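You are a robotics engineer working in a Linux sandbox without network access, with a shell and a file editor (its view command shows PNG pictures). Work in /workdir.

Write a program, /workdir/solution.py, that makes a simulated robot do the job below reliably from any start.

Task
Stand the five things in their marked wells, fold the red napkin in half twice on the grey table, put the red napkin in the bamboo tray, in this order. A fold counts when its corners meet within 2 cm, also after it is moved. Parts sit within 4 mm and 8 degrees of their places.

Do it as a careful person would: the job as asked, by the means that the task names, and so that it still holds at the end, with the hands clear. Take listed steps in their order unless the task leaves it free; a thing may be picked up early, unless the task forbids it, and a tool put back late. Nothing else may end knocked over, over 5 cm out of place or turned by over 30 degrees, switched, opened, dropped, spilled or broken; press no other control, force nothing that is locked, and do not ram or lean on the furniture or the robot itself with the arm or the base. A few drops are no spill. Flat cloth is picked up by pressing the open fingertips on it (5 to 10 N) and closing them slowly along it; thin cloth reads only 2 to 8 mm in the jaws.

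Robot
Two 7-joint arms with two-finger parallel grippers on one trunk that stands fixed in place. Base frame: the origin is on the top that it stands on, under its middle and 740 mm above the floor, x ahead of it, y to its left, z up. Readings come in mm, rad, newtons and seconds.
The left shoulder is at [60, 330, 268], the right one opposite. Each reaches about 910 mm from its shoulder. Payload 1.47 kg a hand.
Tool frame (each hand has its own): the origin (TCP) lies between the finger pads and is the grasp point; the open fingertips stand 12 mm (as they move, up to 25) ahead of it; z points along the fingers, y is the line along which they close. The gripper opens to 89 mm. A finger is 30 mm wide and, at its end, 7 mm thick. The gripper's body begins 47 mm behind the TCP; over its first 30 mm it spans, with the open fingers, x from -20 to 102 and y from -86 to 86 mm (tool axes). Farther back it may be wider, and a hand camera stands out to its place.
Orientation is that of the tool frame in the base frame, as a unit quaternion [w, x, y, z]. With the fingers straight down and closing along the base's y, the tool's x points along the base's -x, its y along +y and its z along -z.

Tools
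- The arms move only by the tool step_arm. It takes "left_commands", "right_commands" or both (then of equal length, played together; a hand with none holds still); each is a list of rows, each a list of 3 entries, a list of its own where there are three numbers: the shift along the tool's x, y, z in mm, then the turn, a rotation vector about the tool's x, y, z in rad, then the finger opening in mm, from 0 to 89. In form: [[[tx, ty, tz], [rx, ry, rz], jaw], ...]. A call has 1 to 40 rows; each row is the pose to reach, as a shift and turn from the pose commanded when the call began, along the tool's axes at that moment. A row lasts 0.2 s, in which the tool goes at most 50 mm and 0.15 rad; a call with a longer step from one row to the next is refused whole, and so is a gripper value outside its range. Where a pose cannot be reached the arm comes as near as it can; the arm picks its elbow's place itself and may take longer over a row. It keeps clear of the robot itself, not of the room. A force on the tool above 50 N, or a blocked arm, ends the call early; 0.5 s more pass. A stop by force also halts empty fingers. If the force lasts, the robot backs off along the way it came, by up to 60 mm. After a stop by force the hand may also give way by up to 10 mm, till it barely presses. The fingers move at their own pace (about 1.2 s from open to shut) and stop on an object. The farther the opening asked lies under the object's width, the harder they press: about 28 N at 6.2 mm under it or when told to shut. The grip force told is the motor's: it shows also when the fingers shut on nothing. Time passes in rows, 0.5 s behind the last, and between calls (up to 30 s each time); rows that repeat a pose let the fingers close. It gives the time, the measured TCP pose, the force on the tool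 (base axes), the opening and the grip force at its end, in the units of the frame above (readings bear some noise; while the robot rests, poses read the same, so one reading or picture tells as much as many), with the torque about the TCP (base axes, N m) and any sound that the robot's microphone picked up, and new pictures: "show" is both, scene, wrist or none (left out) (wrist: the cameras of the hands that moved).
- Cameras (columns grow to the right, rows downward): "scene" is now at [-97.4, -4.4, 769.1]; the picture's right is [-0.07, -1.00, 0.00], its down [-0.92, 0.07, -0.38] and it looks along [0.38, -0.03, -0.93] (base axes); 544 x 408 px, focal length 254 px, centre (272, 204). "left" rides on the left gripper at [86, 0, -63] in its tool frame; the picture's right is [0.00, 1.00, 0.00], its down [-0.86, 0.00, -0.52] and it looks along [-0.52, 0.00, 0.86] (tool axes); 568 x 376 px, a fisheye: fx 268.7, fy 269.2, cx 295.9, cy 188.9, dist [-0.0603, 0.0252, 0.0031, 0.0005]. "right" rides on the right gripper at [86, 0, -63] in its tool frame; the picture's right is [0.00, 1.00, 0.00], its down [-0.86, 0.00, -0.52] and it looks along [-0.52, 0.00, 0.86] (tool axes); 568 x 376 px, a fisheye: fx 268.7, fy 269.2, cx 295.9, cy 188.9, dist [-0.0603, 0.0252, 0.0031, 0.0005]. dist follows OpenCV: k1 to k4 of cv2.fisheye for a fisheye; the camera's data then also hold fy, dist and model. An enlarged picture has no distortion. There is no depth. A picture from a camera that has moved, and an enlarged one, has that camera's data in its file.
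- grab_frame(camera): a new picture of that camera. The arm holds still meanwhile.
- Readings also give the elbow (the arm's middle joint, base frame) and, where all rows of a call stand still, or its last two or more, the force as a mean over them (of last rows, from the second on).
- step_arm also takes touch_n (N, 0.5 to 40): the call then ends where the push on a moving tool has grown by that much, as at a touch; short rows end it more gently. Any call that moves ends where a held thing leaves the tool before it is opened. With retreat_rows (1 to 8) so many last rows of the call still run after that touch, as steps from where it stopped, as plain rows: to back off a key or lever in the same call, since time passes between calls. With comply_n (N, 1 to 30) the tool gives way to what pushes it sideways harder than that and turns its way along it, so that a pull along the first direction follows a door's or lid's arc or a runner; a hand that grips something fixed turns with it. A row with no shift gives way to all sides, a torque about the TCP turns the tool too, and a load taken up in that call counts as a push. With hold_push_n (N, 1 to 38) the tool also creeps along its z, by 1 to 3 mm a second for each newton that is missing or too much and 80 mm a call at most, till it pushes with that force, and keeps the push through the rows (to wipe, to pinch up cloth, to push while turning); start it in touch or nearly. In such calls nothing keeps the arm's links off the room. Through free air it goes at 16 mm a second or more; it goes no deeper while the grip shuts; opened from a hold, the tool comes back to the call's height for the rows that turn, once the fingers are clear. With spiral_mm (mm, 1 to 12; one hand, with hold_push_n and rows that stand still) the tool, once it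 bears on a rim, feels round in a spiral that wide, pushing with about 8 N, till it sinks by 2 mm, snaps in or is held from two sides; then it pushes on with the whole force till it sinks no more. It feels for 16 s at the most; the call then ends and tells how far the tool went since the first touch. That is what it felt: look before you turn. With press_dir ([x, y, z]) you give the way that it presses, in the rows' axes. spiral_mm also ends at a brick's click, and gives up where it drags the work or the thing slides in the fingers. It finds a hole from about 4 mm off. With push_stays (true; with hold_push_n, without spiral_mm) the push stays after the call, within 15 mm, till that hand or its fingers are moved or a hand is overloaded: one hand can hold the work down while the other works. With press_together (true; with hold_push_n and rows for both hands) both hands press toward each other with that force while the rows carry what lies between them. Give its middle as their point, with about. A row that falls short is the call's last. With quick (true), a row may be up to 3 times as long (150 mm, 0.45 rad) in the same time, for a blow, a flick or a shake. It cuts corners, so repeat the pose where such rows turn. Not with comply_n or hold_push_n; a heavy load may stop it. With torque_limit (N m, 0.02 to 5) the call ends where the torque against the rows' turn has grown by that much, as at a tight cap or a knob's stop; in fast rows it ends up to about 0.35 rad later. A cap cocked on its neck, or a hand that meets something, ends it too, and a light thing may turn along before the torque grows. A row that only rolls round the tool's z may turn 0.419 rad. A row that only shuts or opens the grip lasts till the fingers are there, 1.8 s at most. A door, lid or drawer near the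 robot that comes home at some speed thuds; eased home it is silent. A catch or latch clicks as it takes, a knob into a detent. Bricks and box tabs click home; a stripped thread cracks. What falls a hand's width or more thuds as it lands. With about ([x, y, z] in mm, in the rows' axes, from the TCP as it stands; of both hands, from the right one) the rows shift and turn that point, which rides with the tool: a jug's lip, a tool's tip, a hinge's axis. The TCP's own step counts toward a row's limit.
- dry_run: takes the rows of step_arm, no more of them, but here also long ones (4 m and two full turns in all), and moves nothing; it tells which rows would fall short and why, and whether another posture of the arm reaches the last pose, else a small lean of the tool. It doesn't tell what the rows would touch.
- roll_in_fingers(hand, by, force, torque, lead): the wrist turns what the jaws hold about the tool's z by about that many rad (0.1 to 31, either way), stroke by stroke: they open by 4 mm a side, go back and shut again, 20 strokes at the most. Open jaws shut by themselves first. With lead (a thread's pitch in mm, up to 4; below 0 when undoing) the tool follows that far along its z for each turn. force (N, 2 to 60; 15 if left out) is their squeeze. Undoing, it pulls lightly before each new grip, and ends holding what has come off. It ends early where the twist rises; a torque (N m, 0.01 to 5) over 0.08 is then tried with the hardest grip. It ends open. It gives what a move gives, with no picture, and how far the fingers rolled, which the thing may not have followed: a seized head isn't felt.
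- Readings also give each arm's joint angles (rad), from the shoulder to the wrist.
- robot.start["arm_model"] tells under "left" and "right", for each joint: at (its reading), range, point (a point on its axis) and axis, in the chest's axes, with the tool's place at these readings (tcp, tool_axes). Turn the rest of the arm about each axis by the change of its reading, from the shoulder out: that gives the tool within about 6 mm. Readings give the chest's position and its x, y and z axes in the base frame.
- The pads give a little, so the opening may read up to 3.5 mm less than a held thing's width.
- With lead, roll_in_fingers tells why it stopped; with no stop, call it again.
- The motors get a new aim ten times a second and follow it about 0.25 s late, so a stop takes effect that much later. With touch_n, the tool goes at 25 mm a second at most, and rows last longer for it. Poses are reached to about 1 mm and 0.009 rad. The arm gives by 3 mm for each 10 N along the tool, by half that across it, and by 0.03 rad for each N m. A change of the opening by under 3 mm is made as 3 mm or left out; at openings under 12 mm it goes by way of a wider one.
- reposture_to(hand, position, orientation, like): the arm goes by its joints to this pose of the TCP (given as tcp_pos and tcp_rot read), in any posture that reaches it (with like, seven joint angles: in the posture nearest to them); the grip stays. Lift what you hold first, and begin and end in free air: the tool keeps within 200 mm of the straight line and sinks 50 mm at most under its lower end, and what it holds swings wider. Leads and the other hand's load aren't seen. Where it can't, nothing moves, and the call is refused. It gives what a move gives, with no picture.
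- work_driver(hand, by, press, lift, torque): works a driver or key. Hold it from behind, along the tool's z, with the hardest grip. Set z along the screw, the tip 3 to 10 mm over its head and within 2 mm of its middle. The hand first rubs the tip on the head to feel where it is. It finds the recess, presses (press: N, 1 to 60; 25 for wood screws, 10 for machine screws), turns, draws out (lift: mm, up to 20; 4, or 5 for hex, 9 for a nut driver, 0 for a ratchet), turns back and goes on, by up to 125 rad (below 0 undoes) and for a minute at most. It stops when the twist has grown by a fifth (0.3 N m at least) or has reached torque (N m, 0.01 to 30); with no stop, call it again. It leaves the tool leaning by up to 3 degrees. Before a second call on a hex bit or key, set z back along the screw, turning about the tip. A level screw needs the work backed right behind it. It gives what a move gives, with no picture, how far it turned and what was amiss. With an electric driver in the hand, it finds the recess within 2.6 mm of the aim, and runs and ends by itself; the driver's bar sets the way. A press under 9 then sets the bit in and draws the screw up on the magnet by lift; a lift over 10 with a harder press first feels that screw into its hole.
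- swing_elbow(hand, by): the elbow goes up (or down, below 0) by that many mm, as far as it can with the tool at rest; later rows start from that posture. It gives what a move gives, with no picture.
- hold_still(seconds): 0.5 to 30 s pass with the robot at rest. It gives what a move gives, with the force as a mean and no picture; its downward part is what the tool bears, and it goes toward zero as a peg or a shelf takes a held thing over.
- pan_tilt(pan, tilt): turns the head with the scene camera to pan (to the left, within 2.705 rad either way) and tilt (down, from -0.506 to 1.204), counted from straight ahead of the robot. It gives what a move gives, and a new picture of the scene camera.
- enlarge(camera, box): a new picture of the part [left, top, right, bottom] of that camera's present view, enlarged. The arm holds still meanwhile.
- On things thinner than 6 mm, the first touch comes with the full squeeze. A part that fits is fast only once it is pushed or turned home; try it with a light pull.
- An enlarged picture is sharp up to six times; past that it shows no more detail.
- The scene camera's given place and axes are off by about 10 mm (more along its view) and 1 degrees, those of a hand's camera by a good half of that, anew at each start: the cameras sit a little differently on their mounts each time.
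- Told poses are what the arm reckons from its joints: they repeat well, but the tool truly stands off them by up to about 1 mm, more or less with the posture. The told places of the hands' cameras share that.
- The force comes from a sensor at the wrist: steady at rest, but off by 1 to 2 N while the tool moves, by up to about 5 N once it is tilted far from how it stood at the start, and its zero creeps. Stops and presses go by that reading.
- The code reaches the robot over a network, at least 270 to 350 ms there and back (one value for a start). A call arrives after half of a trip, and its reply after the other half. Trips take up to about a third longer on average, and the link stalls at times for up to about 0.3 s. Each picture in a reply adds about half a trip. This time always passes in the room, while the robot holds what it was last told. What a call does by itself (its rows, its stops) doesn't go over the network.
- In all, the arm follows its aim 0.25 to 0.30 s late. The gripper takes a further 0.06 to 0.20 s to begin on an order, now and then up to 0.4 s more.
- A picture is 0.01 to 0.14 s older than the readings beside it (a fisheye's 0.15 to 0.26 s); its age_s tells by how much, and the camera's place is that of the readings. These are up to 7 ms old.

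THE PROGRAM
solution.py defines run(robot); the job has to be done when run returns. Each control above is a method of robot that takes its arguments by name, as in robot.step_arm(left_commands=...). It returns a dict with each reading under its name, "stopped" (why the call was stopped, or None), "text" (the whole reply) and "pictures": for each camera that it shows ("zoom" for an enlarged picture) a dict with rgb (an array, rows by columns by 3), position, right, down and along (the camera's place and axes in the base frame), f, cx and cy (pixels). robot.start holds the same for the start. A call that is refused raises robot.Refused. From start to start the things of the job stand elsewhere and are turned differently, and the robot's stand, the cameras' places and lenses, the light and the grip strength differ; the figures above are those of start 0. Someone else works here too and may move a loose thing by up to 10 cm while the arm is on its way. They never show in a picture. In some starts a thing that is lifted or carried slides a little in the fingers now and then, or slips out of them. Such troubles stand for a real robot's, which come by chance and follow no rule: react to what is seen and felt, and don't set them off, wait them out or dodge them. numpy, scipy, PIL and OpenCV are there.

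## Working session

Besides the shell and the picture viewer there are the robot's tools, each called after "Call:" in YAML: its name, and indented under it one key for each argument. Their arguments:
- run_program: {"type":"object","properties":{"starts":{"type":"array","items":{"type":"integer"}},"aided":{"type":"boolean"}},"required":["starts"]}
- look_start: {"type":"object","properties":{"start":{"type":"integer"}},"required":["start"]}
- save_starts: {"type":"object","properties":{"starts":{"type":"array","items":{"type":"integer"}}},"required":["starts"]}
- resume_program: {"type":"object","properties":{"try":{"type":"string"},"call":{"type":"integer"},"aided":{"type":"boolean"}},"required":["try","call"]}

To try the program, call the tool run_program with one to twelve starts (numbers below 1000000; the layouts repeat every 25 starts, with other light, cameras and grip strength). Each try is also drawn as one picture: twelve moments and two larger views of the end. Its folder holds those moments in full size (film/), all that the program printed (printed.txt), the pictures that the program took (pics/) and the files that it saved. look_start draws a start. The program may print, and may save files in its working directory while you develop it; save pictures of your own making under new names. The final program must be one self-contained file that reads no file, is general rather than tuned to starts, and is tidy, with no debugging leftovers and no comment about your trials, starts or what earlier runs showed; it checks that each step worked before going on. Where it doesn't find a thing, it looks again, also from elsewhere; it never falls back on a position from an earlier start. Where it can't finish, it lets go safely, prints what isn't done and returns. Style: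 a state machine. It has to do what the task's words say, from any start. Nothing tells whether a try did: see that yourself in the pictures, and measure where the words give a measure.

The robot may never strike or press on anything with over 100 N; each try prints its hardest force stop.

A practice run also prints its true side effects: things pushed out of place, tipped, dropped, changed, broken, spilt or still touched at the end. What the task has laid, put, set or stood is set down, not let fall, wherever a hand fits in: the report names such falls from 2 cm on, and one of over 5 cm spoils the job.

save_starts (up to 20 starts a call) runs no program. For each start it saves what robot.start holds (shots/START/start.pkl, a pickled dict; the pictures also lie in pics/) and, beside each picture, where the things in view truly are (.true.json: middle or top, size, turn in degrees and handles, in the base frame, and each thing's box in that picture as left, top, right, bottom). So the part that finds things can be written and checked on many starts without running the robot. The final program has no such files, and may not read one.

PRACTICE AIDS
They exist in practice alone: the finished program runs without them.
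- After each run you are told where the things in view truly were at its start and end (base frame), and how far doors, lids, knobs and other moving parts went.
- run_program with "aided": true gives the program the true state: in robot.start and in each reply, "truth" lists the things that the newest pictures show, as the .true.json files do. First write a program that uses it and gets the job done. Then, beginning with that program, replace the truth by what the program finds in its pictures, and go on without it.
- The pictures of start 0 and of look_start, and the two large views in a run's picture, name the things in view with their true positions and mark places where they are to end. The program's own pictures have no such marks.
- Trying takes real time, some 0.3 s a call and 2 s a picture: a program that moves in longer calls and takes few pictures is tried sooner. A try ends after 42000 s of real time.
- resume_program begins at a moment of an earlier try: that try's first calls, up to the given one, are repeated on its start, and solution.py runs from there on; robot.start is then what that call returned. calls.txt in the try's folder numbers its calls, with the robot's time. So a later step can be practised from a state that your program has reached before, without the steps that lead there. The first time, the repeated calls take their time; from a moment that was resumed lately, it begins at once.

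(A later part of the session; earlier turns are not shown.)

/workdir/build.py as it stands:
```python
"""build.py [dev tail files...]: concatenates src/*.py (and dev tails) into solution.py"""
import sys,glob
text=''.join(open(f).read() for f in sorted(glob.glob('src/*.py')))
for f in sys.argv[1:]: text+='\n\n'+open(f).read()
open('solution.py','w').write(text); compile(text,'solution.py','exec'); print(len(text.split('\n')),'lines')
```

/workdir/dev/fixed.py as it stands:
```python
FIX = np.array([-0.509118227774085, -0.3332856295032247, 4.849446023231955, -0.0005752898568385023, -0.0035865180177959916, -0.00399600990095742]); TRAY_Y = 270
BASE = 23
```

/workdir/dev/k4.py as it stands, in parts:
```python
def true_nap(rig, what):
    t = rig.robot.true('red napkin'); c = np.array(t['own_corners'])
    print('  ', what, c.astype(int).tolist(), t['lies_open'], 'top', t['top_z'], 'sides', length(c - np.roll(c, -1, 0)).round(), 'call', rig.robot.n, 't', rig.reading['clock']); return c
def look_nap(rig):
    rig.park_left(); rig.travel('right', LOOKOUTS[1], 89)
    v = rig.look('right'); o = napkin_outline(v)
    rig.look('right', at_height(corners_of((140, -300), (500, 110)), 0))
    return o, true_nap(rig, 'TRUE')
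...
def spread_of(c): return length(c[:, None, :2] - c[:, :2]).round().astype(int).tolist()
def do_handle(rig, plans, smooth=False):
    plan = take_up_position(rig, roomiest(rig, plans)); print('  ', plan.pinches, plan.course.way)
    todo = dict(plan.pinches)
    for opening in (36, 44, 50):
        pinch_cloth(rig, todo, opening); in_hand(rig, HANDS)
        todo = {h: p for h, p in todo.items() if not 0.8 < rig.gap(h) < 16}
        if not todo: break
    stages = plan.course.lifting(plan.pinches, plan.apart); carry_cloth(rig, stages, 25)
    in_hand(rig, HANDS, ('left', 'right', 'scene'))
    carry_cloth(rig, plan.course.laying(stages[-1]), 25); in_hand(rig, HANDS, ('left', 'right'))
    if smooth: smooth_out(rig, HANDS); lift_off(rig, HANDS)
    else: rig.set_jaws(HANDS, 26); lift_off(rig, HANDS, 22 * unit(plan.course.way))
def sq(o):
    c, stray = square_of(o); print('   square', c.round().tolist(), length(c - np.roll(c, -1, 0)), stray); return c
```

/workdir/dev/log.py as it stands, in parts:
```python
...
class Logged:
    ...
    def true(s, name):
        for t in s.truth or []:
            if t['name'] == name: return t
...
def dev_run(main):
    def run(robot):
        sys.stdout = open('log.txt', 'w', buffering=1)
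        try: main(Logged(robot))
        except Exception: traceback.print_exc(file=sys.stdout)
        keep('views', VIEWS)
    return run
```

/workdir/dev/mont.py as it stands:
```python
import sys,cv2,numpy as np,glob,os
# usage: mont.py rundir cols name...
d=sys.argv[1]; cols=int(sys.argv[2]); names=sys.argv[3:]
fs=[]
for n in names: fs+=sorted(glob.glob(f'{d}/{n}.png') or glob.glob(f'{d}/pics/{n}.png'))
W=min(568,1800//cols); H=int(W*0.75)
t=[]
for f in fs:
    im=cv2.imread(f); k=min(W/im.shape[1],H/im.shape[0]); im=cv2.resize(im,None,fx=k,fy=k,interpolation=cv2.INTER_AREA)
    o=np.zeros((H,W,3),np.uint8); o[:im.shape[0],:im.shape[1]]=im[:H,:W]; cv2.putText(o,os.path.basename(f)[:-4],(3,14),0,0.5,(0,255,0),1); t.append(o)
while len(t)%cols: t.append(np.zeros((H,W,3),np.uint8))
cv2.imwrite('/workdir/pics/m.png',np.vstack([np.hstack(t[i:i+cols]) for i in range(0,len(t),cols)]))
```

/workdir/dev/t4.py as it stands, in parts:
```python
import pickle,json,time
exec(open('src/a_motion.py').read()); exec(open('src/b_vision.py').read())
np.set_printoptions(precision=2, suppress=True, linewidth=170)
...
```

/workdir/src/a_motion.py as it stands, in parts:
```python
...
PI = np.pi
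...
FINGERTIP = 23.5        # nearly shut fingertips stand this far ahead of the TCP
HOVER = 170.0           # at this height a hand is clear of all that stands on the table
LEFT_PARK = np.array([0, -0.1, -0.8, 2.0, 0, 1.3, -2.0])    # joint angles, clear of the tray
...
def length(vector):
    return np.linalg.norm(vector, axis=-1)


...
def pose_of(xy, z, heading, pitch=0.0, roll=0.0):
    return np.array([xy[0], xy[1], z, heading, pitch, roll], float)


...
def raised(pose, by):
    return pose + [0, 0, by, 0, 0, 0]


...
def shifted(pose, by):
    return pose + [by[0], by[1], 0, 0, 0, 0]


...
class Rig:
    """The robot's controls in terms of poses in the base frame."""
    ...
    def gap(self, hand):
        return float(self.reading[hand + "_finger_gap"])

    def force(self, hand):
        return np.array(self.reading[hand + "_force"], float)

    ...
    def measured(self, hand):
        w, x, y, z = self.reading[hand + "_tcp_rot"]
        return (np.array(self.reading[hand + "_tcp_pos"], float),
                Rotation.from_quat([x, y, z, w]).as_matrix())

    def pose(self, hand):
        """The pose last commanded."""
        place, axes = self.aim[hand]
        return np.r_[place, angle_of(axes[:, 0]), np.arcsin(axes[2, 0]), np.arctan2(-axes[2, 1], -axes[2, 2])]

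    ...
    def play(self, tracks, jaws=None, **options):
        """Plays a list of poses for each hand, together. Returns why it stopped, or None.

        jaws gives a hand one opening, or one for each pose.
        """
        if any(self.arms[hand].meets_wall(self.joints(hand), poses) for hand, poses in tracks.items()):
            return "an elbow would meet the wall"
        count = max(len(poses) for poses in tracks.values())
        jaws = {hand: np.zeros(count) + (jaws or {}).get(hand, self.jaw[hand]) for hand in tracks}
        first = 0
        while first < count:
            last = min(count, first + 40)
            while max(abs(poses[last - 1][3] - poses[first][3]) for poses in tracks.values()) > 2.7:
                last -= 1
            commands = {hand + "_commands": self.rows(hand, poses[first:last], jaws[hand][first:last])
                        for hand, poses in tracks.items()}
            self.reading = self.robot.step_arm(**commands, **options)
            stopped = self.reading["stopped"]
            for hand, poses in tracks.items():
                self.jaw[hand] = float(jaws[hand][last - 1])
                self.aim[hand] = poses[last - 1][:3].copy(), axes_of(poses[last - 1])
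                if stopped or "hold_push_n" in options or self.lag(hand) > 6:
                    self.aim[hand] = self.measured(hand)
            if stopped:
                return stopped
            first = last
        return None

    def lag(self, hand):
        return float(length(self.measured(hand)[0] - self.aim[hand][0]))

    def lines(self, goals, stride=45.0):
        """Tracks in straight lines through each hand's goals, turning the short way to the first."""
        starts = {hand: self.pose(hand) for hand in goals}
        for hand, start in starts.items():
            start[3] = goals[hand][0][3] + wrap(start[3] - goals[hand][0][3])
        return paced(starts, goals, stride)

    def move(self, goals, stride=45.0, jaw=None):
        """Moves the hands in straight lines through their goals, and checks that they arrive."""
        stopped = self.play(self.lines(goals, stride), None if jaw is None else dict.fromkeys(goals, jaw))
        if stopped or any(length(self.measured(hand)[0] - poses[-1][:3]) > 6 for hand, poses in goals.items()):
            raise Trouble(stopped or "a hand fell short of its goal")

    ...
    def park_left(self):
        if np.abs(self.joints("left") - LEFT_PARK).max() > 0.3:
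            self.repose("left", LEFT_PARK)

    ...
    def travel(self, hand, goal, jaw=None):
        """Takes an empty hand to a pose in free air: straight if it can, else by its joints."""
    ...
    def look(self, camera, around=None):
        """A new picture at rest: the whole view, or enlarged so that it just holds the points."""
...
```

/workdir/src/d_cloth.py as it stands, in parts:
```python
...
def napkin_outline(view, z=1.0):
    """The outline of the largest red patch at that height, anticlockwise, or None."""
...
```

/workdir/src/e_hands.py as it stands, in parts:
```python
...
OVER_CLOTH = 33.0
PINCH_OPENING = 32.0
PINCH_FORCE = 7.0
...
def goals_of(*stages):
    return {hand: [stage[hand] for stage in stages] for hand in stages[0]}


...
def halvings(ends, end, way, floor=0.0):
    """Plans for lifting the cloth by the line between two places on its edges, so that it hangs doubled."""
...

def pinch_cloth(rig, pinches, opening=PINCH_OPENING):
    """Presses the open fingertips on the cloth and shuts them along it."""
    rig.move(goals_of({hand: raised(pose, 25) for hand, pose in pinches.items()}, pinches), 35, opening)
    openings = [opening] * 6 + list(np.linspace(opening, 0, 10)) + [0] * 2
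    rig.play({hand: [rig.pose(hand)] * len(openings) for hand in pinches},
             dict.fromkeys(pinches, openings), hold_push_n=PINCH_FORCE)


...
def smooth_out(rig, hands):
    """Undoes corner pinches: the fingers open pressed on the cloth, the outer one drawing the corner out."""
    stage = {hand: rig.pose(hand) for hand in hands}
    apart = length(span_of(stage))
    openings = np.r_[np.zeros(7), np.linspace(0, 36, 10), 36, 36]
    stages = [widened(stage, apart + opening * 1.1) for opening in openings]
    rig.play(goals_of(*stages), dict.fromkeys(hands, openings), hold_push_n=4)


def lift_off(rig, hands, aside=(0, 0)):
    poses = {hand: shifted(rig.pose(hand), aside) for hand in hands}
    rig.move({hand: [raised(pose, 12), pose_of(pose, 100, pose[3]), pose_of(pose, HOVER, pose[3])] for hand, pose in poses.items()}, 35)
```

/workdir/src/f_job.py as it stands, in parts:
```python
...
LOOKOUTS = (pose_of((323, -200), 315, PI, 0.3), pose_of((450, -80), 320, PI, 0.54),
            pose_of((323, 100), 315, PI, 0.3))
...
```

Call:
resume_program:
  try: "026_start0"
  call: 253
  aided: true

```text
start 0: the program ran to its end; ended at 591 s after 53 calls; force stops 0; side effects: none; picture: runs/027_start0/film.png
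truly, at the start (base frame, mm): salt shaker middle [89.0, -233.0, 32.0], turned -155.0 degrees; pepper shaker middle [356.0, -372.0, 32.0], turned -31.0 degrees; oil cruet middle [430.0, -299.0, 38.0], turned -31.0 degrees; toothpick case middle [225.0, -190.0, 36.0], turned 85.0 degrees; water cup middle [337.0, -213.0, 36.0], turned -119.0 degrees; red napkin middle [321.0, -45.0, 18.0], its own corners [[302.0, -93.0, 1.0], [224.0, -34.0, 17.0], [289.0, 75.0, 1.0], [430.0, -140.0, 3.0]], 32% lying open; grey table top [153.0, -15.0, 0.0], turned -90.0 degrees; taste tray top [341.0, 270.0, 5.0], turned 90.0 degrees; hand grip middle [285.0, -560.0, 6.0], turned 90.0 degrees; bamboo tray middle [301.0, 270.0, 10.0], turned 90.0 degrees; seed catcher middle [285.0, -655.0, 10.0], turned 90.0 degrees; cap nut middle [195.0, -555.0, 9.0], turned -90.0 degrees
truly, at the end (base frame, mm): salt shaker middle [199.0, 167.0, 37.0], turned 93.0 degrees; pepper shaker middle [198.0, 213.0, 37.0], turned 10.0 degrees; oil cruet middle [197.0, 262.0, 43.0], turned -27.0 degrees; toothpick case middle [197.0, 306.0, 41.0], turned 60.0 degrees; water cup middle [196.0, 357.0, 41.0], turned -107.0 degrees; red napkin middle [343.0, 206.0, 19.0], its own corners [[328.0, 155.0, 6.0], [259.0, 100.0, 4.0], [294.0, 341.0, 6.0], [267.0, 311.0, 15.0]], 32% lying open; grey table top [153.0, -15.0, 0.0], turned -90.0 degrees; taste tray top [350.0, 269.0, 5.0], turned 91.0 degrees; red mailer left inner wall middle [345.0, 624.0, 2.0], turned to 0.0 degrees (shut 90.0, open 0.0); red mailer left wall top middle [345.0, 657.0, 2.0], turned to 0.0 degrees (shut 90.0, open 0.0); red mailer left outer wall middle [345.0, 691.0, 2.0], turned to -0.0 degrees (shut 90.0, open 0.0); red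 mailer left front ear middle [426.0, 702.0, 2.0], turned to -0.0 degrees (shut 90.0, open 0.0); sea salt tin middle [301.0, 525.0, 9.0], turned 176.0 degrees; red mailer left back ear middle [263.0, 702.0, 2.0], turned to 0.0 degrees (shut 90.0, open 0.0); red mailer middle [345.0, 810.0, 2.0], turned 90.0 degrees; red mailer front wall middle [427.0, 810.0, 2.0], turned to 0.0 degrees (shut 90.0, open 0.0)
truly, parts that move: red mailer left inner wall turns from 90 (shut) to 0 (open) degrees: 0 at the start, 0 to 0 on the way, 0 at the end; red mailer left wall top turns from 90 (shut) to 0 (open) degrees: 0 at the start, 0 to 0 on the way, 0 at the end; red mailer left outer wall turns from 90 (shut) to 0 (open) degrees: -0 at the start, -0 to -0 on the way, -0 at the end; red mailer left front ear turns from 90 (shut) to 0 (open) degrees: -0 at the start, -0 to -0 on the way, -0 at the end; red mailer left back ear turns from 90 (shut) to 0 (open) degrees: 0 at the start, 0 to 0 on the way, 0 at the end; red mailer front wall turns from 90 (shut) to 0 (open) degrees: 0 at the start, 0 to 0 on the way, 0 at the end; red mailer left lid wing turns from 90 (shut) to 0 (open) degrees: 0 at the start, 0 to 0 on the way, 0 at the end
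```

```bash
cd /workdir; grep -v flaws runs/027_start0/log.txt | cut -c1-190; python3 dev/mont.py runs/027_start0 5 '*zoom' '*left' '*right'
```

```text
   TRUE [[485, 20, 1], [151, 23, 1], [154, 20, 2], [483, 17, 2]] 0.49 top 10.0 sides [334.   4. 329.   4.] call 8 t 467.3
[[0, 334, 331, 4], [334, 0, 4, 332], [331, 4, 0, 329], [4, 332, 329, 0]]
   square [[149.0, 22.0], [149.0, -144.0], [484.0, -143.0], [484.0, 23.0]] [166.62 334.57 165.79 335.67] 4.885399904927954
   {'left': array([316.38,   6.45,  33.  ,   1.57,   0.  ,   0.  ]), 'right': array([ 316.43, -127.75,   33.  ,   -1.57,    0.  ,    0.  ])} 0
   now [[481, 8, 1], [164, 22, 1], [172, 20, 2], [468, 11, 2]] 0.46 top 20.0 sides [317.   8. 296.  13.] call 16 t 498.0
   - left [318.   4.  26.] corner 2 in tool [  15. -146.   23.] gap 2.0 [ 0.5 -2.   6.7]
   - right [ 318. -126.   27.] corner 3 in tool [-138. -150.   26.] gap 2.0 [0.6 0.6 7.9]
   now [[255, -14, 1], [204, -83, 1], [210, 25, 23], [234, 23, 20]] 0.13 top 185.0 sides [ 86. 110.  24.  47.] call 20 t 502.0
   - left [215.  18. 195.] corner 2 in tool [  7.  -3. 172.] gap 2.0 [ 0.1 -2.7 -0.6]
   - right [ 214. -116.  195.] corner 1 in tool [-64. -12. 186.] gap 2.0 [ 0.1  2.3 -0.3]
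   now [[276, -13, 7], [212, -106, 1], [256, 32, 1], [265, -3, 1]] 0.31 top 40.0 sides [113. 145.  36.  16.] call 23 t 507.2
   - left [409.  18.  33.] corner 0 in tool [ -31. -104.   87.] gap 2.0 [-0.4 -0.4 -0.2]
   - right [ 409. -116.   33.] corner 0 in tool [-103.  104.   86.] gap 2.0 [0.  0.2 0.7]
   TRUE [[277, -13, 8], [212, -106, 1], [255, 33, 1], [264, -3, 1]] 0.32 top 38.0 sides [114. 145.  37.  18.] call 32 t 530.3
[[0, 113, 51, 16], [113, 0, 145, 115], [51, 145, 0, 37], [16, 115, 37, 0]]
   square [[221.0, -212.0], [408.0, -126.0], [411.0, 36.0], [245.0, 36.0]] [206.57 161.55 165.9  249.63] 30.413746000581135
   {'left': array([398.99,  19.59,  33.  ,   1.55,   0.  ,   0.  ]), 'right': array([ 396.65, -109.94,   33.  ,    4.69,    0.  ,    0.  ])} 0
   now [[279, -12, 8], [215, -118, 1], [275, 40, 1], [279, 3, 1]] 0.29 top 37.0 sides [124. 169.  37.  17.] call 39 t 558.2
   - left [400.  18.  26.] corner 3 in tool [ -17. -121.   25.] gap 2.0 [-1.1 -2.   7.3]
   - right [ 398. -109.   27.] corner 0 in tool [-95. 121.  19.] gap 2.0 [-0.6  0.   6.9]
   now [[298, 166, 6], [216, 114, 1], [201, 335, 59], [223, 316, 20]] 0.14 top 195.0 sides [ 97. 229.  49. 168.] call 43 t 564.1
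   - left [225. 314. 202.] corner 2 in tool [ 11.  65. 131.] gap 2.0 [ 0.  -0.5 -0.1]
   - right [225. 186. 199.] corner 2 in tool [-149.   24.  140.] gap 2.0 [ 0.1  0.2 -0.1]
   now [[317, 156, 6], [250, 100, 2], [287, 341, 6], [259, 311, 15]] 0.3 top 52.0 sides [ 87. 244.  42. 166.] call 46 t 570.1
   - left [420. 315.  41.] corner 2 in tool [ 26. -99.  94.] gap 2.0 [-0.1 -0.5 -0.2]
   - right [419. 186.  39.] corner 0 in tool [39. 96. 40.] gap 2.0 [-0.1  0.   0.2]
   END [[328, 155, 6], [259, 100, 4], [294, 341, 6], [267, 311, 15]] 0.32 top 48.0 sides [ 88. 244.  41. 168.] call 53 t 590.8
[[0, 88, 189, 168], [88, 0, 244, 211], [189, 244, 0, 40], [168, 211, 40, 0]]
```

View /workdir/pics/m.png

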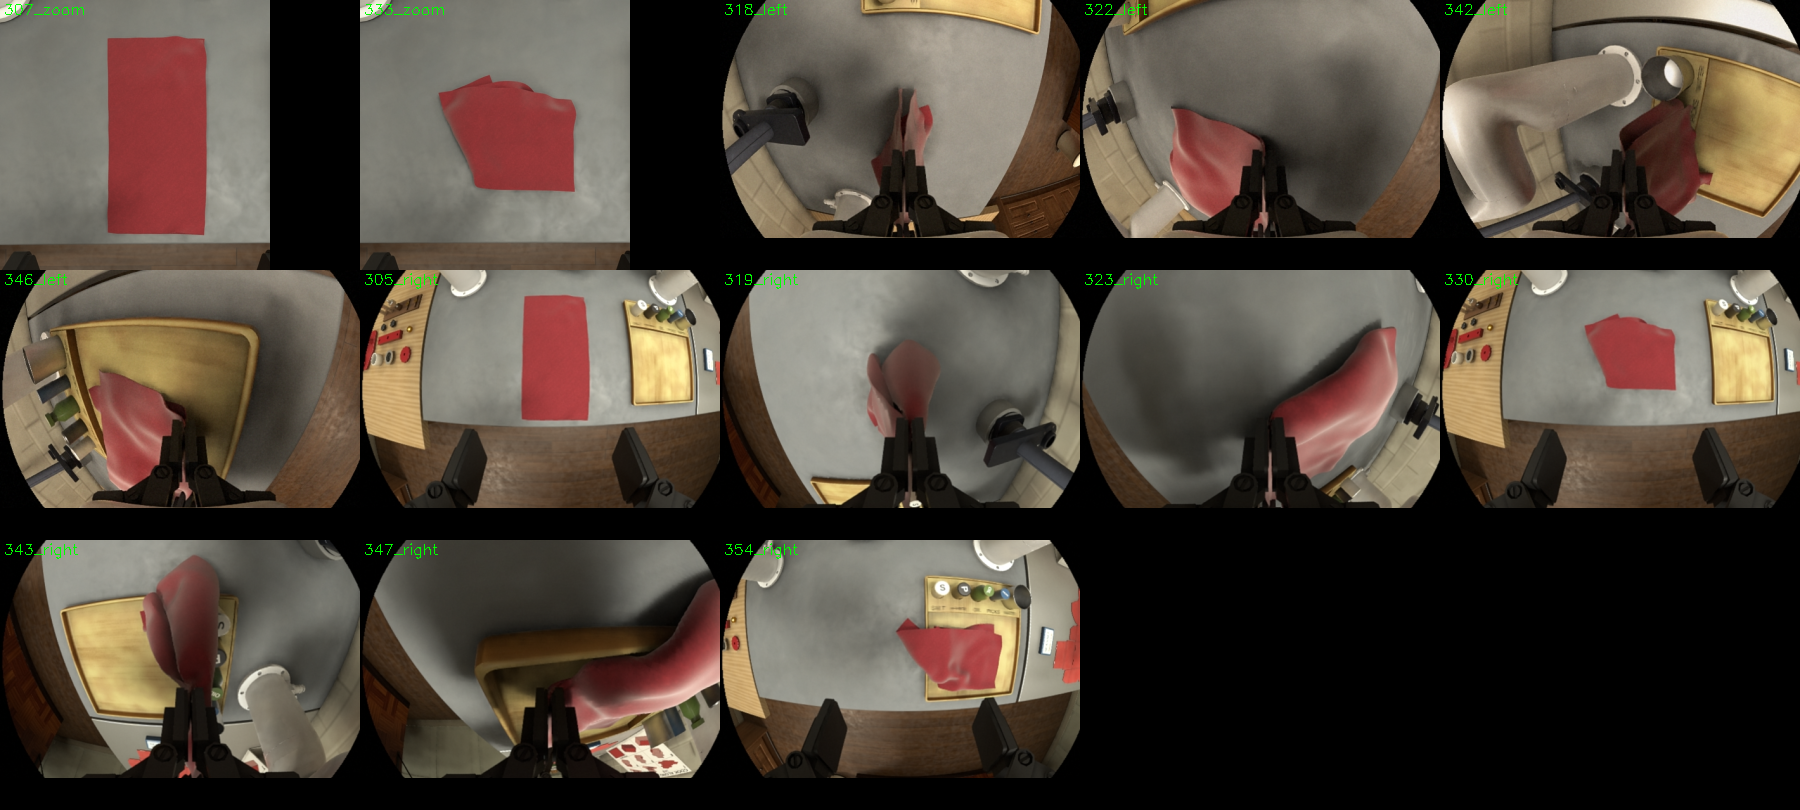

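```bash
cd /workdir; cat > dev/m.py <<'E'
def corners(rig):
    rig.robot.grab_frame(camera='right'); t = rig.robot.true('red napkin'); return np.array(t['own_corners']), t['top_z']
def test(rig, pinch, opening, force, rows, shift=(0, 0), undo=True):
    rig.move({'right': [raised(pinch, 25), pinch]}, 35, opening); c0, _ = corners(rig)
    ops = np.r_[[opening] * 6, np.linspace(opening, 0, rows), 0, 0]; p = rig.pose('right')
    rig.play({'right': [shifted(p, np.array(shift) * (1 - o / opening)) for o in ops]}, {'right': ops}, hold_push_n=force)
    c1, top = corners(rig)
    print('TEST', opening, force, rows, 'gap', rig.gap('right'), 'z', rig.measured('right')[0][2], rig.force('right'), 'top', top, (c1 - c0)[:, :2].astype(int).tolist())
    p = rig.pose('right'); ops = np.r_[0, np.linspace(0, opening, 8), opening]
    rig.play({'right': [shifted(p, -np.array(shift) * o / opening) for o in ops]}, {'right': ops}, hold_push_n=force)
    rig.move({'right': [raised(rig.pose('right'), 30)]}); c2, top = corners(rig); print('   after', c2.astype(int).tolist(), top)
def main(robot):
    rig = Rig(robot); rig.fix['right'] = FIX; rig.tag = 'nap'
    rig.travel('right', pose_of((420, 6), 100, -PI / 2), 40)
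    P = lambda x: pose_of((x, 6), OVER_CLOTH, -PI / 2)
    test(rig, P(430), 40, 20, 10)
    test(rig, P(210), 40, 7, 30)
    test(rig, P(318), 70, 7, 16)
    test(rig, P(430), 40, 3, 10)
    test(rig, P(210), 40, 35, 10)
run = dev_run(main)
E
python3 build.py dev/log.py dev/fixed.py dev/k4.py dev/m.py
```

```text
1453 lines
```

Call:
resume_program:
  try: "027_start0"
  call: 261
  aided: true

```text
start 0: the program ran to its end; ended at 496 s after 8 calls; force stops 0; side effects: taste napkin is still touched; picture: runs/028_start0/film.png
truly, at the start (base frame, mm): salt shaker middle [89.0, -233.0, 32.0], turned -155.0 degrees; pepper shaker middle [356.0, -372.0, 32.0], turned -31.0 degrees; oil cruet middle [430.0, -299.0, 38.0], turned -31.0 degrees; toothpick case middle [225.0, -190.0, 36.0], turned 85.0 degrees; water cup middle [337.0, -213.0, 36.0], turned -119.0 degrees; red napkin middle [321.0, -45.0, 18.0], its own corners [[302.0, -93.0, 1.0], [224.0, -34.0, 17.0], [289.0, 75.0, 1.0], [430.0, -140.0, 3.0]], 32% lying open; grey table top [153.0, -15.0, 0.0], turned -90.0 degrees; taste tray top [341.0, 270.0, 5.0], turned 90.0 degrees; hand grip middle [285.0, -560.0, 6.0], turned 90.0 degrees; bamboo tray middle [301.0, 270.0, 10.0], turned 90.0 degrees; seed catcher middle [285.0, -655.0, 10.0], turned 90.0 degrees; cap nut middle [195.0, -555.0, 9.0], turned -90.0 degrees
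truly, at the end (base frame, mm): salt shaker middle [188.0, 170.0, 37.0], turned 92.0 degrees; pepper shaker middle [188.0, 216.0, 37.0], turned 9.0 degrees; oil cruet middle [187.0, 265.0, 43.0], turned -28.0 degrees; toothpick case middle [188.0, 309.0, 41.0], turned 60.0 degrees; water cup middle [188.0, 360.0, 41.0], turned -108.0 degrees; red napkin middle [331.0, -43.0, 2.0], its own corners [[471.0, 36.0, 5.0], [173.0, 40.0, 1.0], [176.0, 37.0, 2.0], [471.0, 30.0, 5.0]], 49% lying open; grey table top [153.0, -15.0, 0.0], turned -90.0 degrees; taste tray top [340.0, 270.0, 5.0], turned 90.0 degrees; red mailer left inner wall middle [345.0, 624.0, 2.0], turned to 0.0 degrees (shut 90.0, open 0.0); red mailer left wall top middle [345.0, 657.0, 2.0], turned to 0.0 degrees (shut 90.0, open 0.0); red mailer left outer wall middle [345.0, 691.0, 2.0], turned to -0.0 degrees (shut 90.0, open 0.0); red mailer left front ear middle [426.0, 702.0, 2.0], turned to -0.0 degrees (shut 90.0, open 0.0); sea salt tin middle [301.0, 525.0, 9.0], turned 176.0 degrees; red mailer left back ear middle [263.0, 702.0, 2.0], turned to 0.0 degrees (shut 90.0, open 0.0); bamboo tray middle [300.0, 270.0, 10.0], turned 90.0 degrees; red mailer middle [345.0, 810.0, 2.0], turned 90.0 degrees
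truly, parts that move: red mailer left inner wall turns from 90 (shut) to 0 (open) degrees: 0 at the start, 0 to 0 on the way, 0 at the end; red mailer left wall top turns from 90 (shut) to 0 (open) degrees: 0 at the start, 0 to 0 on the way, 0 at the end; red mailer left outer wall turns from 90 (shut) to 0 (open) degrees: -0 at the start, -0 to -0 on the way, -0 at the end; red mailer left front ear turns from 90 (shut) to 0 (open) degrees: -0 at the start, -0 to -0 on the way, -0 at the end; red mailer left back ear turns from 90 (shut) to 0 (open) degrees: 0 at the start, 0 to 0 on the way, 0 at the end; red mailer front wall turns from 90 (shut) to 0 (open) degrees: 0 at the start, 0 to 0 on the way, 0 at the end
```

```bash
cd /workdir; cut -c1-190 runs/028_start0/log.txt; python3 dev/mont.py runs/028_start0 5 '*right'
```

```text
TEST 40 20 10 gap 4.8 z 27.1 [ 1.4 -0.3 19.1] top 18.0 [[-17, 10], [22, 17], [22, 17], [-14, 9]]
Traceback (most recent call last):
  File "solution.py", line 1375, in run
    try: main(Logged(robot))
         ~~~~^^^^^^^^^^^^^^^
  File "solution.py", line 1447, in main
    test(rig, P(430), 40, 20, 10)
    ~~~~^^^^^^^^^^^^^^^^^^^^^^^^^
  File "solution.py", line 1442, in test
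    rig.move({'right': [raised(rig.pose('right'), 30)]}); c2, top = corners(rig); print('   after', c2.astype(int).tolist(), top)
    ~~~~~~~~^^^^^^^^^^^^^^^^^^^^^^^^^^^^^^^^^^^^^^^^^^^^
  File "solution.py", line 299, in move
    raise Trouble(stopped or "a hand fell short of its goal")
<run_path>.Trouble: stopped in row 1 (right hand): the held thing left the tool; the commanded pose is now the measured one
```

```bash
cd /workdir; python3 - <<'E'
s=open('src/e_hands.py').read()
s=s.replace("def pinch_cloth(rig, pinches, opening=PINCH_OPENING):","def pinch_cloth(rig, pinches, opening=PINCH_OPENING, force=PINCH_FORCE):").replace("hold_push_n=PINCH_FORCE)","hold_push_n=force)")
a=s.index("def lift_off")
s=s[:a]+'''def lift_off(rig, hands, aside=(0, 0)):
    poses = {hand: shifted(rig.pose(hand), aside) for hand in hands}
    stages = [{hand: raised(pose, 12) for hand, pose in poses.items()},
              *({hand: pose_of(pose, z, pose[3]) for hand, pose in poses.items()} for z in (100, HOVER))]
    if rig.play(rig.lines(goals_of(*stages), 35)):
        rig.move(goals_of(*stages[1:]), 35)
'''
open('src/e_hands.py','w').write(s)
s=open('dev/k4.py').read()
s=s.replace("def do_handle(rig, plans, smooth=False):","def do_handle(rig, plans, force=7, aside=22, smooth=False):").replace("(36, 44, 50):\n        pinch_cloth(rig, todo, opening)","(40,):\n        pinch_cloth(rig, todo, opening, force)").replace("22 * unit","aside * unit")
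open('dev/k4.py','w').write(s)
E
cat > dev/m.py <<'E'
def main(robot):
    rig = Rig(robot); rig.fix['right'] = FIX; rig.tag = 'nap'
    o = napkin_outline(rig.look('right')); q = sq(o)
    i = length(q - np.roll(q, -1, 0)).argmax(); q = np.roll(q, -i, 0)
    do_handle(rig, halvings(np.array([q[:2].mean(0), q[2:].mean(0)]), (410, -50), 0), 20)
    o, c = look_nap(rig); print(spread_of(c)); q = sq(o)
    i = (q + np.roll(q, -1, 0))[:, 0].argmax(); q = np.roll(q, -i, 0)
    do_handle(rig, halvings(q[:2] - (27, 0), (392, 250), 0, 5.0), 25, 8)
    rig.park_left(); rig.travel('right', LOOKOUTS[2], 89); rig.look('right'); print(spread_of(true_nap(rig, 'END')))
run = dev_run(main)
E
python3 build.py dev/log.py dev/fixed.py dev/k4.py dev/m.py
```

```text
1445 lines
```

Call:
resume_program:
  try: "027_start0"
  call: 261
  aided: true

```text
start 0: the program ran to its end; ended at 505 s after 11 calls; force stops 0; side effects: taste napkin is still touched; picture: runs/029_start0/film.png
truly, at the start (base frame, mm): salt shaker middle [89.0, -233.0, 32.0], turned -155.0 degrees; pepper shaker middle [356.0, -372.0, 32.0], turned -31.0 degrees; oil cruet middle [430.0, -299.0, 38.0], turned -31.0 degrees; toothpick case middle [225.0, -190.0, 36.0], turned 85.0 degrees; water cup middle [337.0, -213.0, 36.0], turned -119.0 degrees; red napkin middle [321.0, -45.0, 18.0], its own corners [[302.0, -93.0, 1.0], [224.0, -34.0, 17.0], [289.0, 75.0, 1.0], [430.0, -140.0, 3.0]], 32% lying open; grey table top [153.0, -15.0, 0.0], turned -90.0 degrees; taste tray top [341.0, 270.0, 5.0], turned 90.0 degrees; hand grip middle [285.0, -560.0, 6.0], turned 90.0 degrees; bamboo tray middle [301.0, 270.0, 10.0], turned 90.0 degrees; seed catcher middle [285.0, -655.0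, 10.0], turned 90.0 degrees; cap nut middle [195.0, -555.0, 9.0], turned -90.0 degrees
truly, at the end (base frame, mm): salt shaker middle [188.0, 170.0, 37.0], turned 92.0 degrees; pepper shaker middle [188.0, 216.0, 37.0], turned 9.0 degrees; oil cruet middle [187.0, 265.0, 43.0], turned -28.0 degrees; toothpick case middle [188.0, 309.0, 41.0], turned 60.0 degrees; water cup middle [188.0, 360.0, 41.0], turned -108.0 degrees; red napkin middle [211.0, -48.0, 92.0], its own corners [[239.0, 11.0, 1.0], [215.0, -12.0, 16.0], [194.0, 24.0, 22.0], [230.0, 25.0, 16.0]], 9% lying open; grey table top [153.0, -15.0, 0.0], turned -90.0 degrees; taste tray top [340.0, 270.0, 5.0], turned 90.0 degrees; bamboo tray middle [300.0, 270.0, 10.0], turned 90.0 degrees
truly, parts that move: red mailer left inner wall turns from 90 (shut) to 0 (open) degrees: 0 at the start, 0 to 0 on the way, 0 at the end; red mailer left wall top turns from 90 (shut) to 0 (open) degrees: 0 at the start, 0 to 0 on the way, 0 at the end; red mailer left outer wall turns from 90 (shut) to 0 (open) degrees: -0 at the start, -0 to -0 on the way, -0 at the end; red mailer left front ear turns from 90 (shut) to 0 (open) degrees: -0 at the start, -0 to -0 on the way, -0 at the end; red mailer left back ear turns from 90 (shut) to 0 (open) degrees: 0 at the start, 0 to 0 on the way, 0 at the end; red mailer front wall turns from 90 (shut) to 0 (open) degrees: 0 at the start, 0 to 0 on the way, 0 at the end
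```

```bash
cd /workdir; cut -c1-190 runs/029_start0/log.txt; python3 dev/mont.py runs/029_start0 5 '*zoom' '*left' '*right'
```

```text
   square [[148.0, 23.0], [150.0, -144.0], [484.0, -143.0], [484.0, 23.0]] [166.99 333.96 165.5  335.93] 5.04737089209965
   {'left': array([316.42,   6.7 ,  33.  ,   1.57,   0.  ,   0.  ]), 'right': array([ 316.62, -127.54,   33.  ,   -1.57,    0.  ,    0.  ])} 0
   now [[467, 26, 1], [173, 24, 1], [177, 21, 2], [463, 23, 2]] 0.44 top 26.0 sides [294.   5. 286.   5.] call 10 t 500.2
   - left [320.   2.  27.] corner 2 in tool [  19. -143.   23.] gap 2.8 [-0.3 -1.6 19.8]
   - right [ 320. -124.   26.] corner 2 in tool [-145.  143.   25.] gap 5.6 [-0.8 -0.3 21.5]
Traceback (most recent call last):
  File "solution.py", line 1378, in run
    try: main(Logged(robot))
         ~~~~^^^^^^^^^^^^^^^
  File "solution.py", line 1439, in main
    do_handle(rig, halvings(np.array([q[:2].mean(0), q[2:].mean(0)]), (410, -50), 0), 20)
    ~~~~~~~~~^^^^^^^^^^^^^^^^^^^^^^^^^^^^^^^^^^^^^^^^^^^^^^^^^^^^^^^^^^^^^^^^^^^^^^^^^^^^
  File "solution.py", line 1426, in do_handle
    stages = plan.course.lifting(plan.pinches, plan.apart); carry_cloth(rig, stages, 25)
                                                            ~~~~~~~~~~~^^^^^^^^^^^^^^^^^
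  File "solution.py", line 1049, in carry_cloth
    rig.move(goals_of(*stages), stride)
    ~~~~~~~~^^^^^^^^^^^^^^^^^^^^^^^^^^^
  File "solution.py", line 299, in move
    raise Trouble(stopped or "a hand fell short of its goal")
<run_path>.Trouble: a hand fell short of its goal
```

View /workdir/pics/m.png

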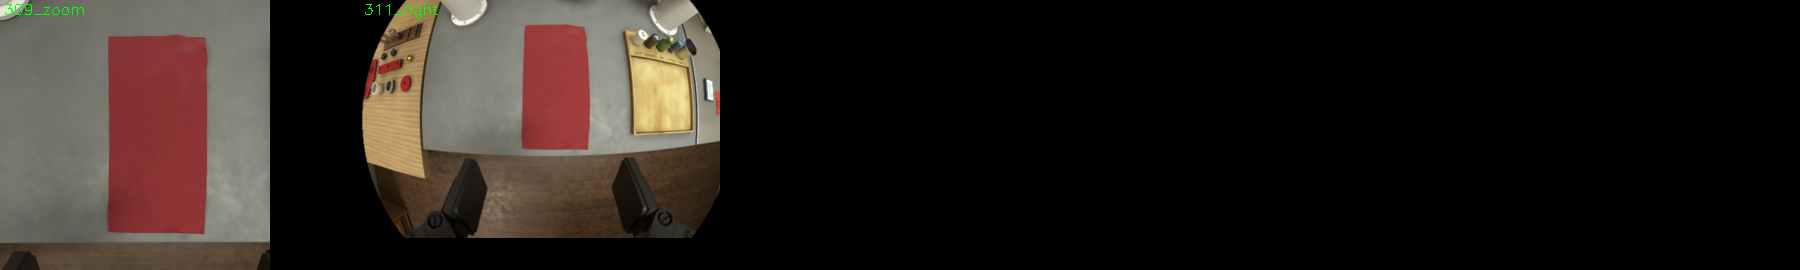

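```bash
cd /workdir; cut -c1-420 runs/029_start0/calls.log
```

```text
1 hold_still {'seconds': 0.5} real 5 t=469.4  None
2 grab_frame {'camera': 'right'} real 7
3 reposture_to {'hand': 'right', 'position': [316.6159302943454, -127.54166907869006, 170.00019754742328]} real 30 t=476.8 |r [316.4, -127.0, 170.3] F[0.2, -0.1, 0.2] gap 88.4 gf 0.0 None
4 step_arm {'right_commands': 1} real 37 t=478.9 |r [316.4, -127.4, 170.2] F[0.2, 0.0, 0.1] gap 32.4 gf 0.1 None
5 reposture_to {'hand': 'left', 'position': [316.41932799492673, 6.711106335403883, 169.85664407797967]} real 60 t=484.9 |l [316.0, 6.5, 169.7] F[0.0, -0.6, 0.0] gap 26.0 gf 0.1 None
6 step_arm {'left_commands': 1} real 64 t=486.2 |l [316.1, 6.9, 169.7] F[0.2, -0.6, 0.0] gap 32.0 gf 0.1 None
7 dry_run {'left_commands': 13, 'right_commands': 13} real 66
8 step_arm {'left_commands': 5, 'right_commands': 5} real 76 t=488.4 |l [316.8, 6.4, 32.6] F[0.2, -1.2, 0.1] gap 40.0 gf 0.1 |r [316.9, -127.4, 33.3] F[0.2, 0.1, 0.3] gap 40.4 gf 0.1 None
9 step_arm {'left_commands': 18, 'right_commands': 18, 'hold_push_n': 20} real 335 t=500.2 |l [319.7, 1.9, 26.6] F[-0.3, -1.6, 19.8] gap 2.8 gf 7.1 |r [320.4, -123.5, 26.5] F[-0.8, -0.3, 21.5] gap 5.6 gf 4.9 None
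10 grab_frame {'camera': 'scene'} real 344
11 step_arm {'left_commands': 13, 'right_commands': 13} real 416 t=504.3 |l [212.4, 18.4, 189.0] F[0.2, -4.5, -0.3] gap 2.4 gf 5.2 |r [212.0, -116.9, 190.2] F[0.4, 4.1, 0.3] gap 2.8 gf 27.6 None
```

```bash
cd /workdir; python3 - <<'E'
s=open('src/e_hands.py').read()
s=s.replace("openings = [opening] * 6 + list(np.linspace(opening, 0, 10)) + [0] * 2","openings = np.r_[[opening] * 7, np.linspace(opening, 10, 6)[1:], 0, 0]")
s=s.replace("openings = np.r_[np.zeros(7), np.linspace(0, 36, 10), 36, 36]","openings = np.r_[np.zeros(7), np.linspace(0, 36, 10), 36]")
open('src/e_hands.py','w').write(s)
s=open('src/a_motion.py').read()
s=s.replace('''                if stopped or "hold_push_n" in options or self.lag(hand) > 6:
                    self.aim[hand] = self.measured(hand)
''','''                if "hold_push_n" in options and not stopped:
                    self.aim[hand][0][2] = self.measured(hand)[0][2] - GIVE * self.force(hand)[2]
                elif stopped or self.lag(hand) > 6:
                    self.aim[hand] = self.measured(hand)
''')
s=s.replace("HOVER = 170.0 ","GIVE = 0.3              # of an arm along its tool, for each newton\nHOVER = 170.0 ")
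open('src/a_motion.py','w').write(s)
E
python3 build.py dev/log.py dev/fixed.py dev/k4.py dev/m.py
```

```text
1448 lines
```

Call:
resume_program:
  try: "027_start0"
  call: 261
  aided: true

```text
start 0: the program ran to its end; ended at 560 s after 34 calls; force stops 0; side effects: taste napkin is still touched; picture: runs/030_start0/film.png
truly, at the start (base frame, mm): salt shaker middle [89.0, -233.0, 32.0], turned -155.0 degrees; pepper shaker middle [356.0, -372.0, 32.0], turned -31.0 degrees; oil cruet middle [430.0, -299.0, 38.0], turned -31.0 degrees; toothpick case middle [225.0, -190.0, 36.0], turned 85.0 degrees; water cup middle [337.0, -213.0, 36.0], turned -119.0 degrees; red napkin middle [321.0, -45.0, 18.0], its own corners [[302.0, -93.0, 1.0], [224.0, -34.0, 17.0], [289.0, 75.0, 1.0], [430.0, -140.0, 3.0]], 32% lying open; grey table top [153.0, -15.0, 0.0], turned -90.0 degrees; taste tray top [341.0, 270.0, 5.0], turned 90.0 degrees; hand grip middle [285.0, -560.0, 6.0], turned 90.0 degrees; bamboo tray middle [301.0, 270.0, 10.0], turned 90.0 degrees; seed catcher middle [285.0, -655.0, 10.0], turned 90.0 degrees; cap nut middle [195.0, -555.0, 9.0], turned -90.0 degrees
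truly, at the end (base frame, mm): salt shaker middle [188.0, 170.0, 37.0], turned 92.0 degrees; pepper shaker middle [188.0, 216.0, 37.0], turned 9.0 degrees; oil cruet middle [187.0, 265.0, 43.0], turned -28.0 degrees; toothpick case middle [188.0, 309.0, 41.0], turned 60.0 degrees; red napkin middle [202.0, 255.0, 108.0], its own corners [[233.0, 344.0, 23.0], [208.0, 329.0, 58.0], [193.0, 338.0, 80.0], [241.0, 318.0, 6.0]], 11% lying open; grey table top [153.0, -15.0, 0.0], turned -90.0 degrees; taste tray top [340.0, 270.0, 5.0], turned 90.0 degrees; bamboo tray middle [300.0, 270.0, 10.0], turned 90.0 degrees; sea salt tin middle [301.0, 525.0, 9.0], turned 176.0 degrees; red mailer left inner wall middle [345.0, 624.0, 2.0], turned to 0.0 degrees (shut 90.0, open 0.0); red mailer left wall top middle [345.0, 657.0, 2.0], turned to 0.0 degrees (shut 90.0, open 0.0); red mailer left back ear middle [263.0, 702.0, 2.0], turned to 0.0 degrees (shut 90.0, open 0.0); red mailer left lid wing middle [180.0, 711.0, 2.0], turned to 0.0 degrees (shut 90.0, open 0.0); red mailer left outer wall middle [345.0, 691.0, 2.0], turned to -0.0 degrees (shut 90.0, open 0.0)
truly, parts that move: red mailer left inner wall turns from 90 (shut) to 0 (open) degrees: 0 at the start, 0 to 0 on the way, 0 at the end; red mailer left wall top turns from 90 (shut) to 0 (open) degrees: 0 at the start, 0 to 0 on the way, 0 at the end; red mailer left outer wall turns from 90 (shut) to 0 (open) degrees: -0 at the start, -0 to -0 on the way, -0 at the end; red mailer left front ear turns from 90 (shut) to 0 (open) degrees: -0 at the start, -0 to -0 on the way, -0 at the end; red mailer left back ear turns from 90 (shut) to 0 (open) degrees: 0 at the start, 0 to 0 on the way, 0 at the end; red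 mailer front wall turns from 90 (shut) to 0 (open) degrees: 0 at the start, 0 to 0 on the way, 0 at the end; red mailer left lid wing turns from 90 (shut) to 0 (open) degrees: 0 at the start, 0 to 0 on the way, 0 at the end
```

```bash
cd /workdir; cut -c1-190 runs/030_start0/log.txt; grep -A1 hold_push runs/030_start0/calls.log | cut -c1-300; python3 dev/mont.py runs/030_start0 5 '*zoom' '*left' '*right'
```

```text
   square [[148.0, 23.0], [150.0, -144.0], [484.0, -143.0], [484.0, 23.0]] [167.   333.96 165.46 335.93] 5.04737089209965
   {'left': array([316.42,   6.7 ,  33.  ,   1.57,   0.  ,   0.  ]), 'right': array([ 316.62, -127.52,   33.  ,   -1.57,    0.  ,    0.  ])} 0
   now [[467, 23, 1], [174, 25, 1], [178, 22, 2], [462, 19, 2]] 0.44 top 22.0 sides [293.   5. 284.   6.] call 10 t 498.0
   - left [320.   2.  26.] corner 3 in tool [ 17. 142.  26.] gap 2.4 [-1.  -0.9 22.2]
   - right [ 320. -124.   26.] corner 3 in tool [-144. -141.   26.] gap 2.0 [-2.7 -1.  25.4]
   now [[238, 8, 7], [196, 21, 32], [182, 13, 28], [240, 17, 26]] 0.1 top 187.0 sides [51. 17. 58. 21.] call 14 t 502.0
   - left [215.  16. 193.] corner 1 in tool [  6. -19. 161.] gap 2.4 [ 0.7 -3.5 -0.5]
   - right [ 214. -115.  196.] corner 2 in tool [-153.   15.  149.] gap 2.0 [ 0.   2.9 -0.2]
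   now [[251, 30, 1], [265, 44, 1], [259, 38, 3], [280, 36, 1]] 0.23 top 29.0 sides [20.  9. 21. 30.] call 17 t 507.2
   - left [410.  16.  32.] corner 3 in tool [  20. -100.   90.] gap 2.4 [-0.4 -1.3  0.1]
   - right [ 410. -115.   35.] corner 3 in tool [-151.   98.   93.] gap 2.0 [0.3 0.8 0.5]
   TRUE [[252, 30, 1], [266, 45, 1], [260, 38, 2], [280, 36, 1]] 0.25 top 34.0 sides [21.  9. 20. 29.] call 26 t 529.6
[[0, 21, 11, 29], [21, 0, 9, 17], [11, 9, 0, 20], [29, 17, 20, 0]]
   square [[249.0, -125.0], [412.0, -128.0], [413.0, 39.0], [254.0, 42.0]] [163.09 167.35 158.86 166.85] 7.65972623044839
   {'left': array([385.77,  23.44,  33.  ,   1.57,   0.  ,   0.  ]), 'right': array([ 385.44, -111.91,   33.  ,    4.71,    0.  ,    0.  ])} 0
   now [[266, 31, 1], [286, 43, 1], [286, 39, 3], [296, 35, 1]] 0.21 top 42.0 sides [23.  4. 11. 30.] call 33 t 553.7
   - left [392.  18.  28.] corner 3 in tool [ 17. -96.  25.] gap 4.0 [-0.3  2.  26.7]
   - right [ 392. -108.   27.] corner 3 in tool [-142.   97.   26.] gap 3.6 [ 0.3 -0.6 24.9]
Traceback (most recent call last):
  File "solution.py", line 1381, in run
    try: main(Logged(robot))
         ~~~~^^^^^^^^^^^^^^^
  File "solution.py", line 1445, in main
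    do_handle(rig, halvings(q[:2] - (27, 0), (392, 250), 0, 5.0), 25, 8)
    ~~~~~~~~~^^^^^^^^^^^^^^^^^^^^^^^^^^^^^^^^^^^^^^^^^^^^^^^^^^^^^^^^^^^
  File "solution.py", line 1429, in do_handle
    stages = plan.course.lifting(plan.pinches, plan.apart); carry_cloth(rig, stages, 25)
                                                            ~~~~~~~~~~~^^^^^^^^^^^^^^^^^
  File "solution.py", line 1052, in carry_cloth
    rig.move(goals_of(*stages), stride)
    ~~~~~~~~^^^^^^^^^^^^^^^^^^^^^^^^^^^
  File "solution.py", line 302, in move
    raise Trouble(stopped or "a hand fell short of its goal")
<run_path>.Trouble: a hand fell short of its goal
9 step_arm {'left_commands': 14, 'right_commands': 14, 'hold_push_n': 20} real 170 t=498.0 |l [320.0, 1.9, 26.4] F[-1.0, -0.9, 22.2] gap 2.4 gf 14.2 |r [320.4, -124.3, 26.3] F[-2.7, -1.0, 25.4] gap 2.0 gf 14.5 None
10 grab_frame {'camera': 'scene'} real 176
--
32 step_arm {'left_commands': 14, 'right_commands': 14, 'hold_push_n': 25} real 629 t=553.7 |l [392.0, 18.3, 28.3] F[-0.3, 2.0, 26.7] gap 4.0 gf 27.9 |r [392.5, -107.9, 27.3] F[0.3, -0.6, 24.9] gap 3.6 gf 28.0 None
33 grab_frame {'camera': 'scene'} real 640
```

View /workdir/pics/m.png

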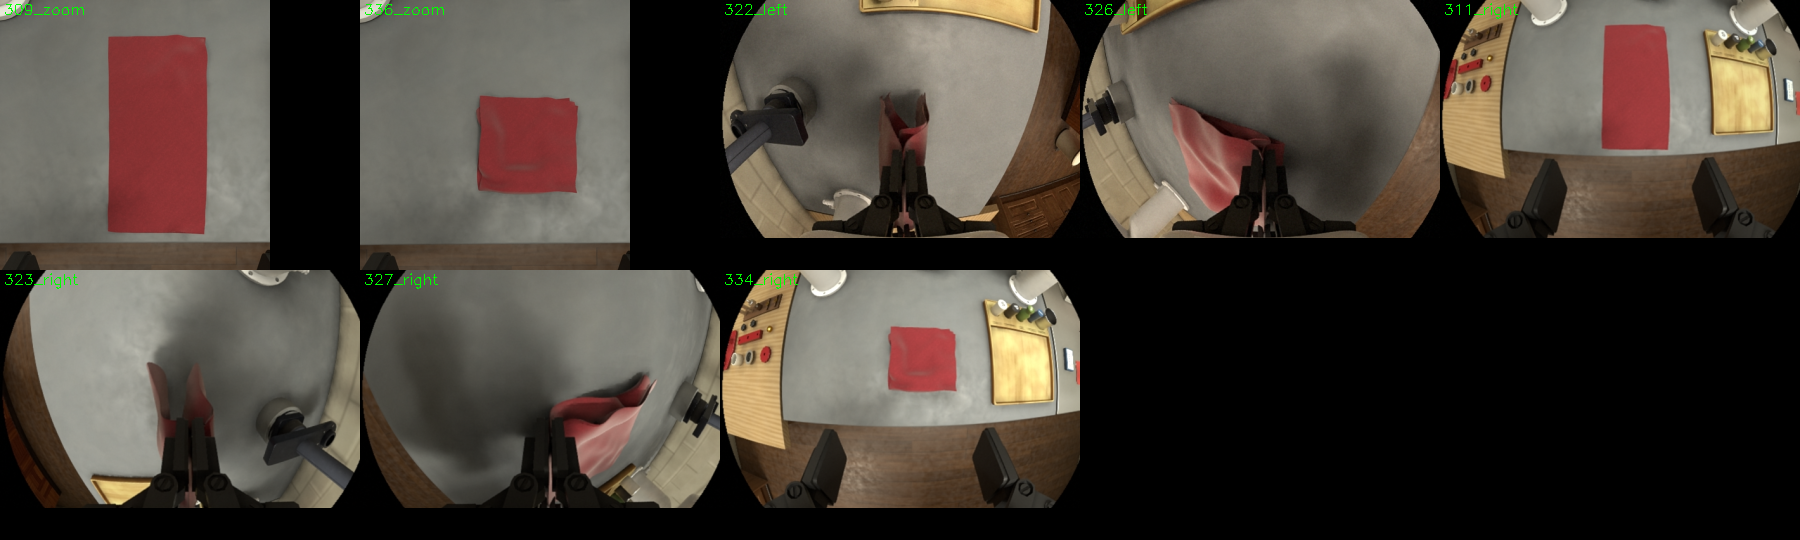

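```bash
cd /workdir; sed -n '11p;15,20p;34,40p' runs/030_start0/calls.log | cut -c1-380; python3 - <<'E'
import cv2,numpy as np
ims=[cv2.imread(f'runs/030_start0/pics/{n}.png') for n in ('322_left','323_right','326_left','327_right')]
ims=[cv2.resize(i[90:376,130:460],None,fx=2.4,fy=2.4,interpolation=cv2.INTER_CUBIC) for i in ims]
cv2.imwrite('pics/a.png',np.clip(np.vstack([np.hstack(ims[:2]),np.hstack(ims[2:])])*1.4,0,255).astype('u1'))
E
```

```text
11 step_arm {'left_commands': 13, 'right_commands': 13} real 240 t=502.0 |l [214.6, 15.7, 192.8] F[0.7, -3.5, -0.5] gap 2.4 gf 13.4 |r [214.5, -114.8, 196.2] F[0.0, 2.9, -0.2] gap 2.0 gf 13.5 None
15 step_arm {'left_commands': 14, 'right_commands': 14} real 334 t=507.2 |l [410.4, 15.7, 32.5] F[-0.4, -1.3, 0.1] gap 2.4 gf 13.2 |r [410.2, -115.4, 34.8] F[0.3, 0.8, 0.5] gap 2.0 gf 14.0 None
16 grab_frame {'camera': 'left'} real 340
17 grab_frame {'camera': 'right'} real 350
18 step_arm {'left_commands': 1, 'right_commands': 1} real 372 t=509.7 |l [410.1, 15.7, 32.0] F[-0.2, -0.5, -0.3] gap 26.4 gf 0.0 |r [409.8, -115.6, 34.7] F[-0.1, 0.1, 0.2] gap 26.0 gf 0.1 None
19 step_arm {'left_commands': 7, 'right_commands': 7} real 386 t=512.0 |l [431.5, 16.2, 165.1] F[0.6, -1.0, -0.5] gap 26.4 gf 0.0 |r [431.6, -115.7, 168.0] F[-0.5, 0.4, -0.4] gap 26.0 gf 0.0 None
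20 reposture_to {'hand': 'left', 'position': [363.05478743882554, 640.2329727699246, 263.7077728463204]} real 402 t=517.8 |l [363.1, 640.8, 263.3] F[-0.1, -0.8, -0.3] gap 26.4 gf 0.0 None
34 step_arm {'left_commands': 22, 'right_commands': 22} real 765 t=559.5 |l [196.8, 315.7, 196.9] F[-0.2, -1.6, -0.4] gap 3.2 gf 27.8 |r [196.4, 184.2, 196.5] F[0.2, 1.5, -0.7] gap 2.4 gf 27.8 None
```

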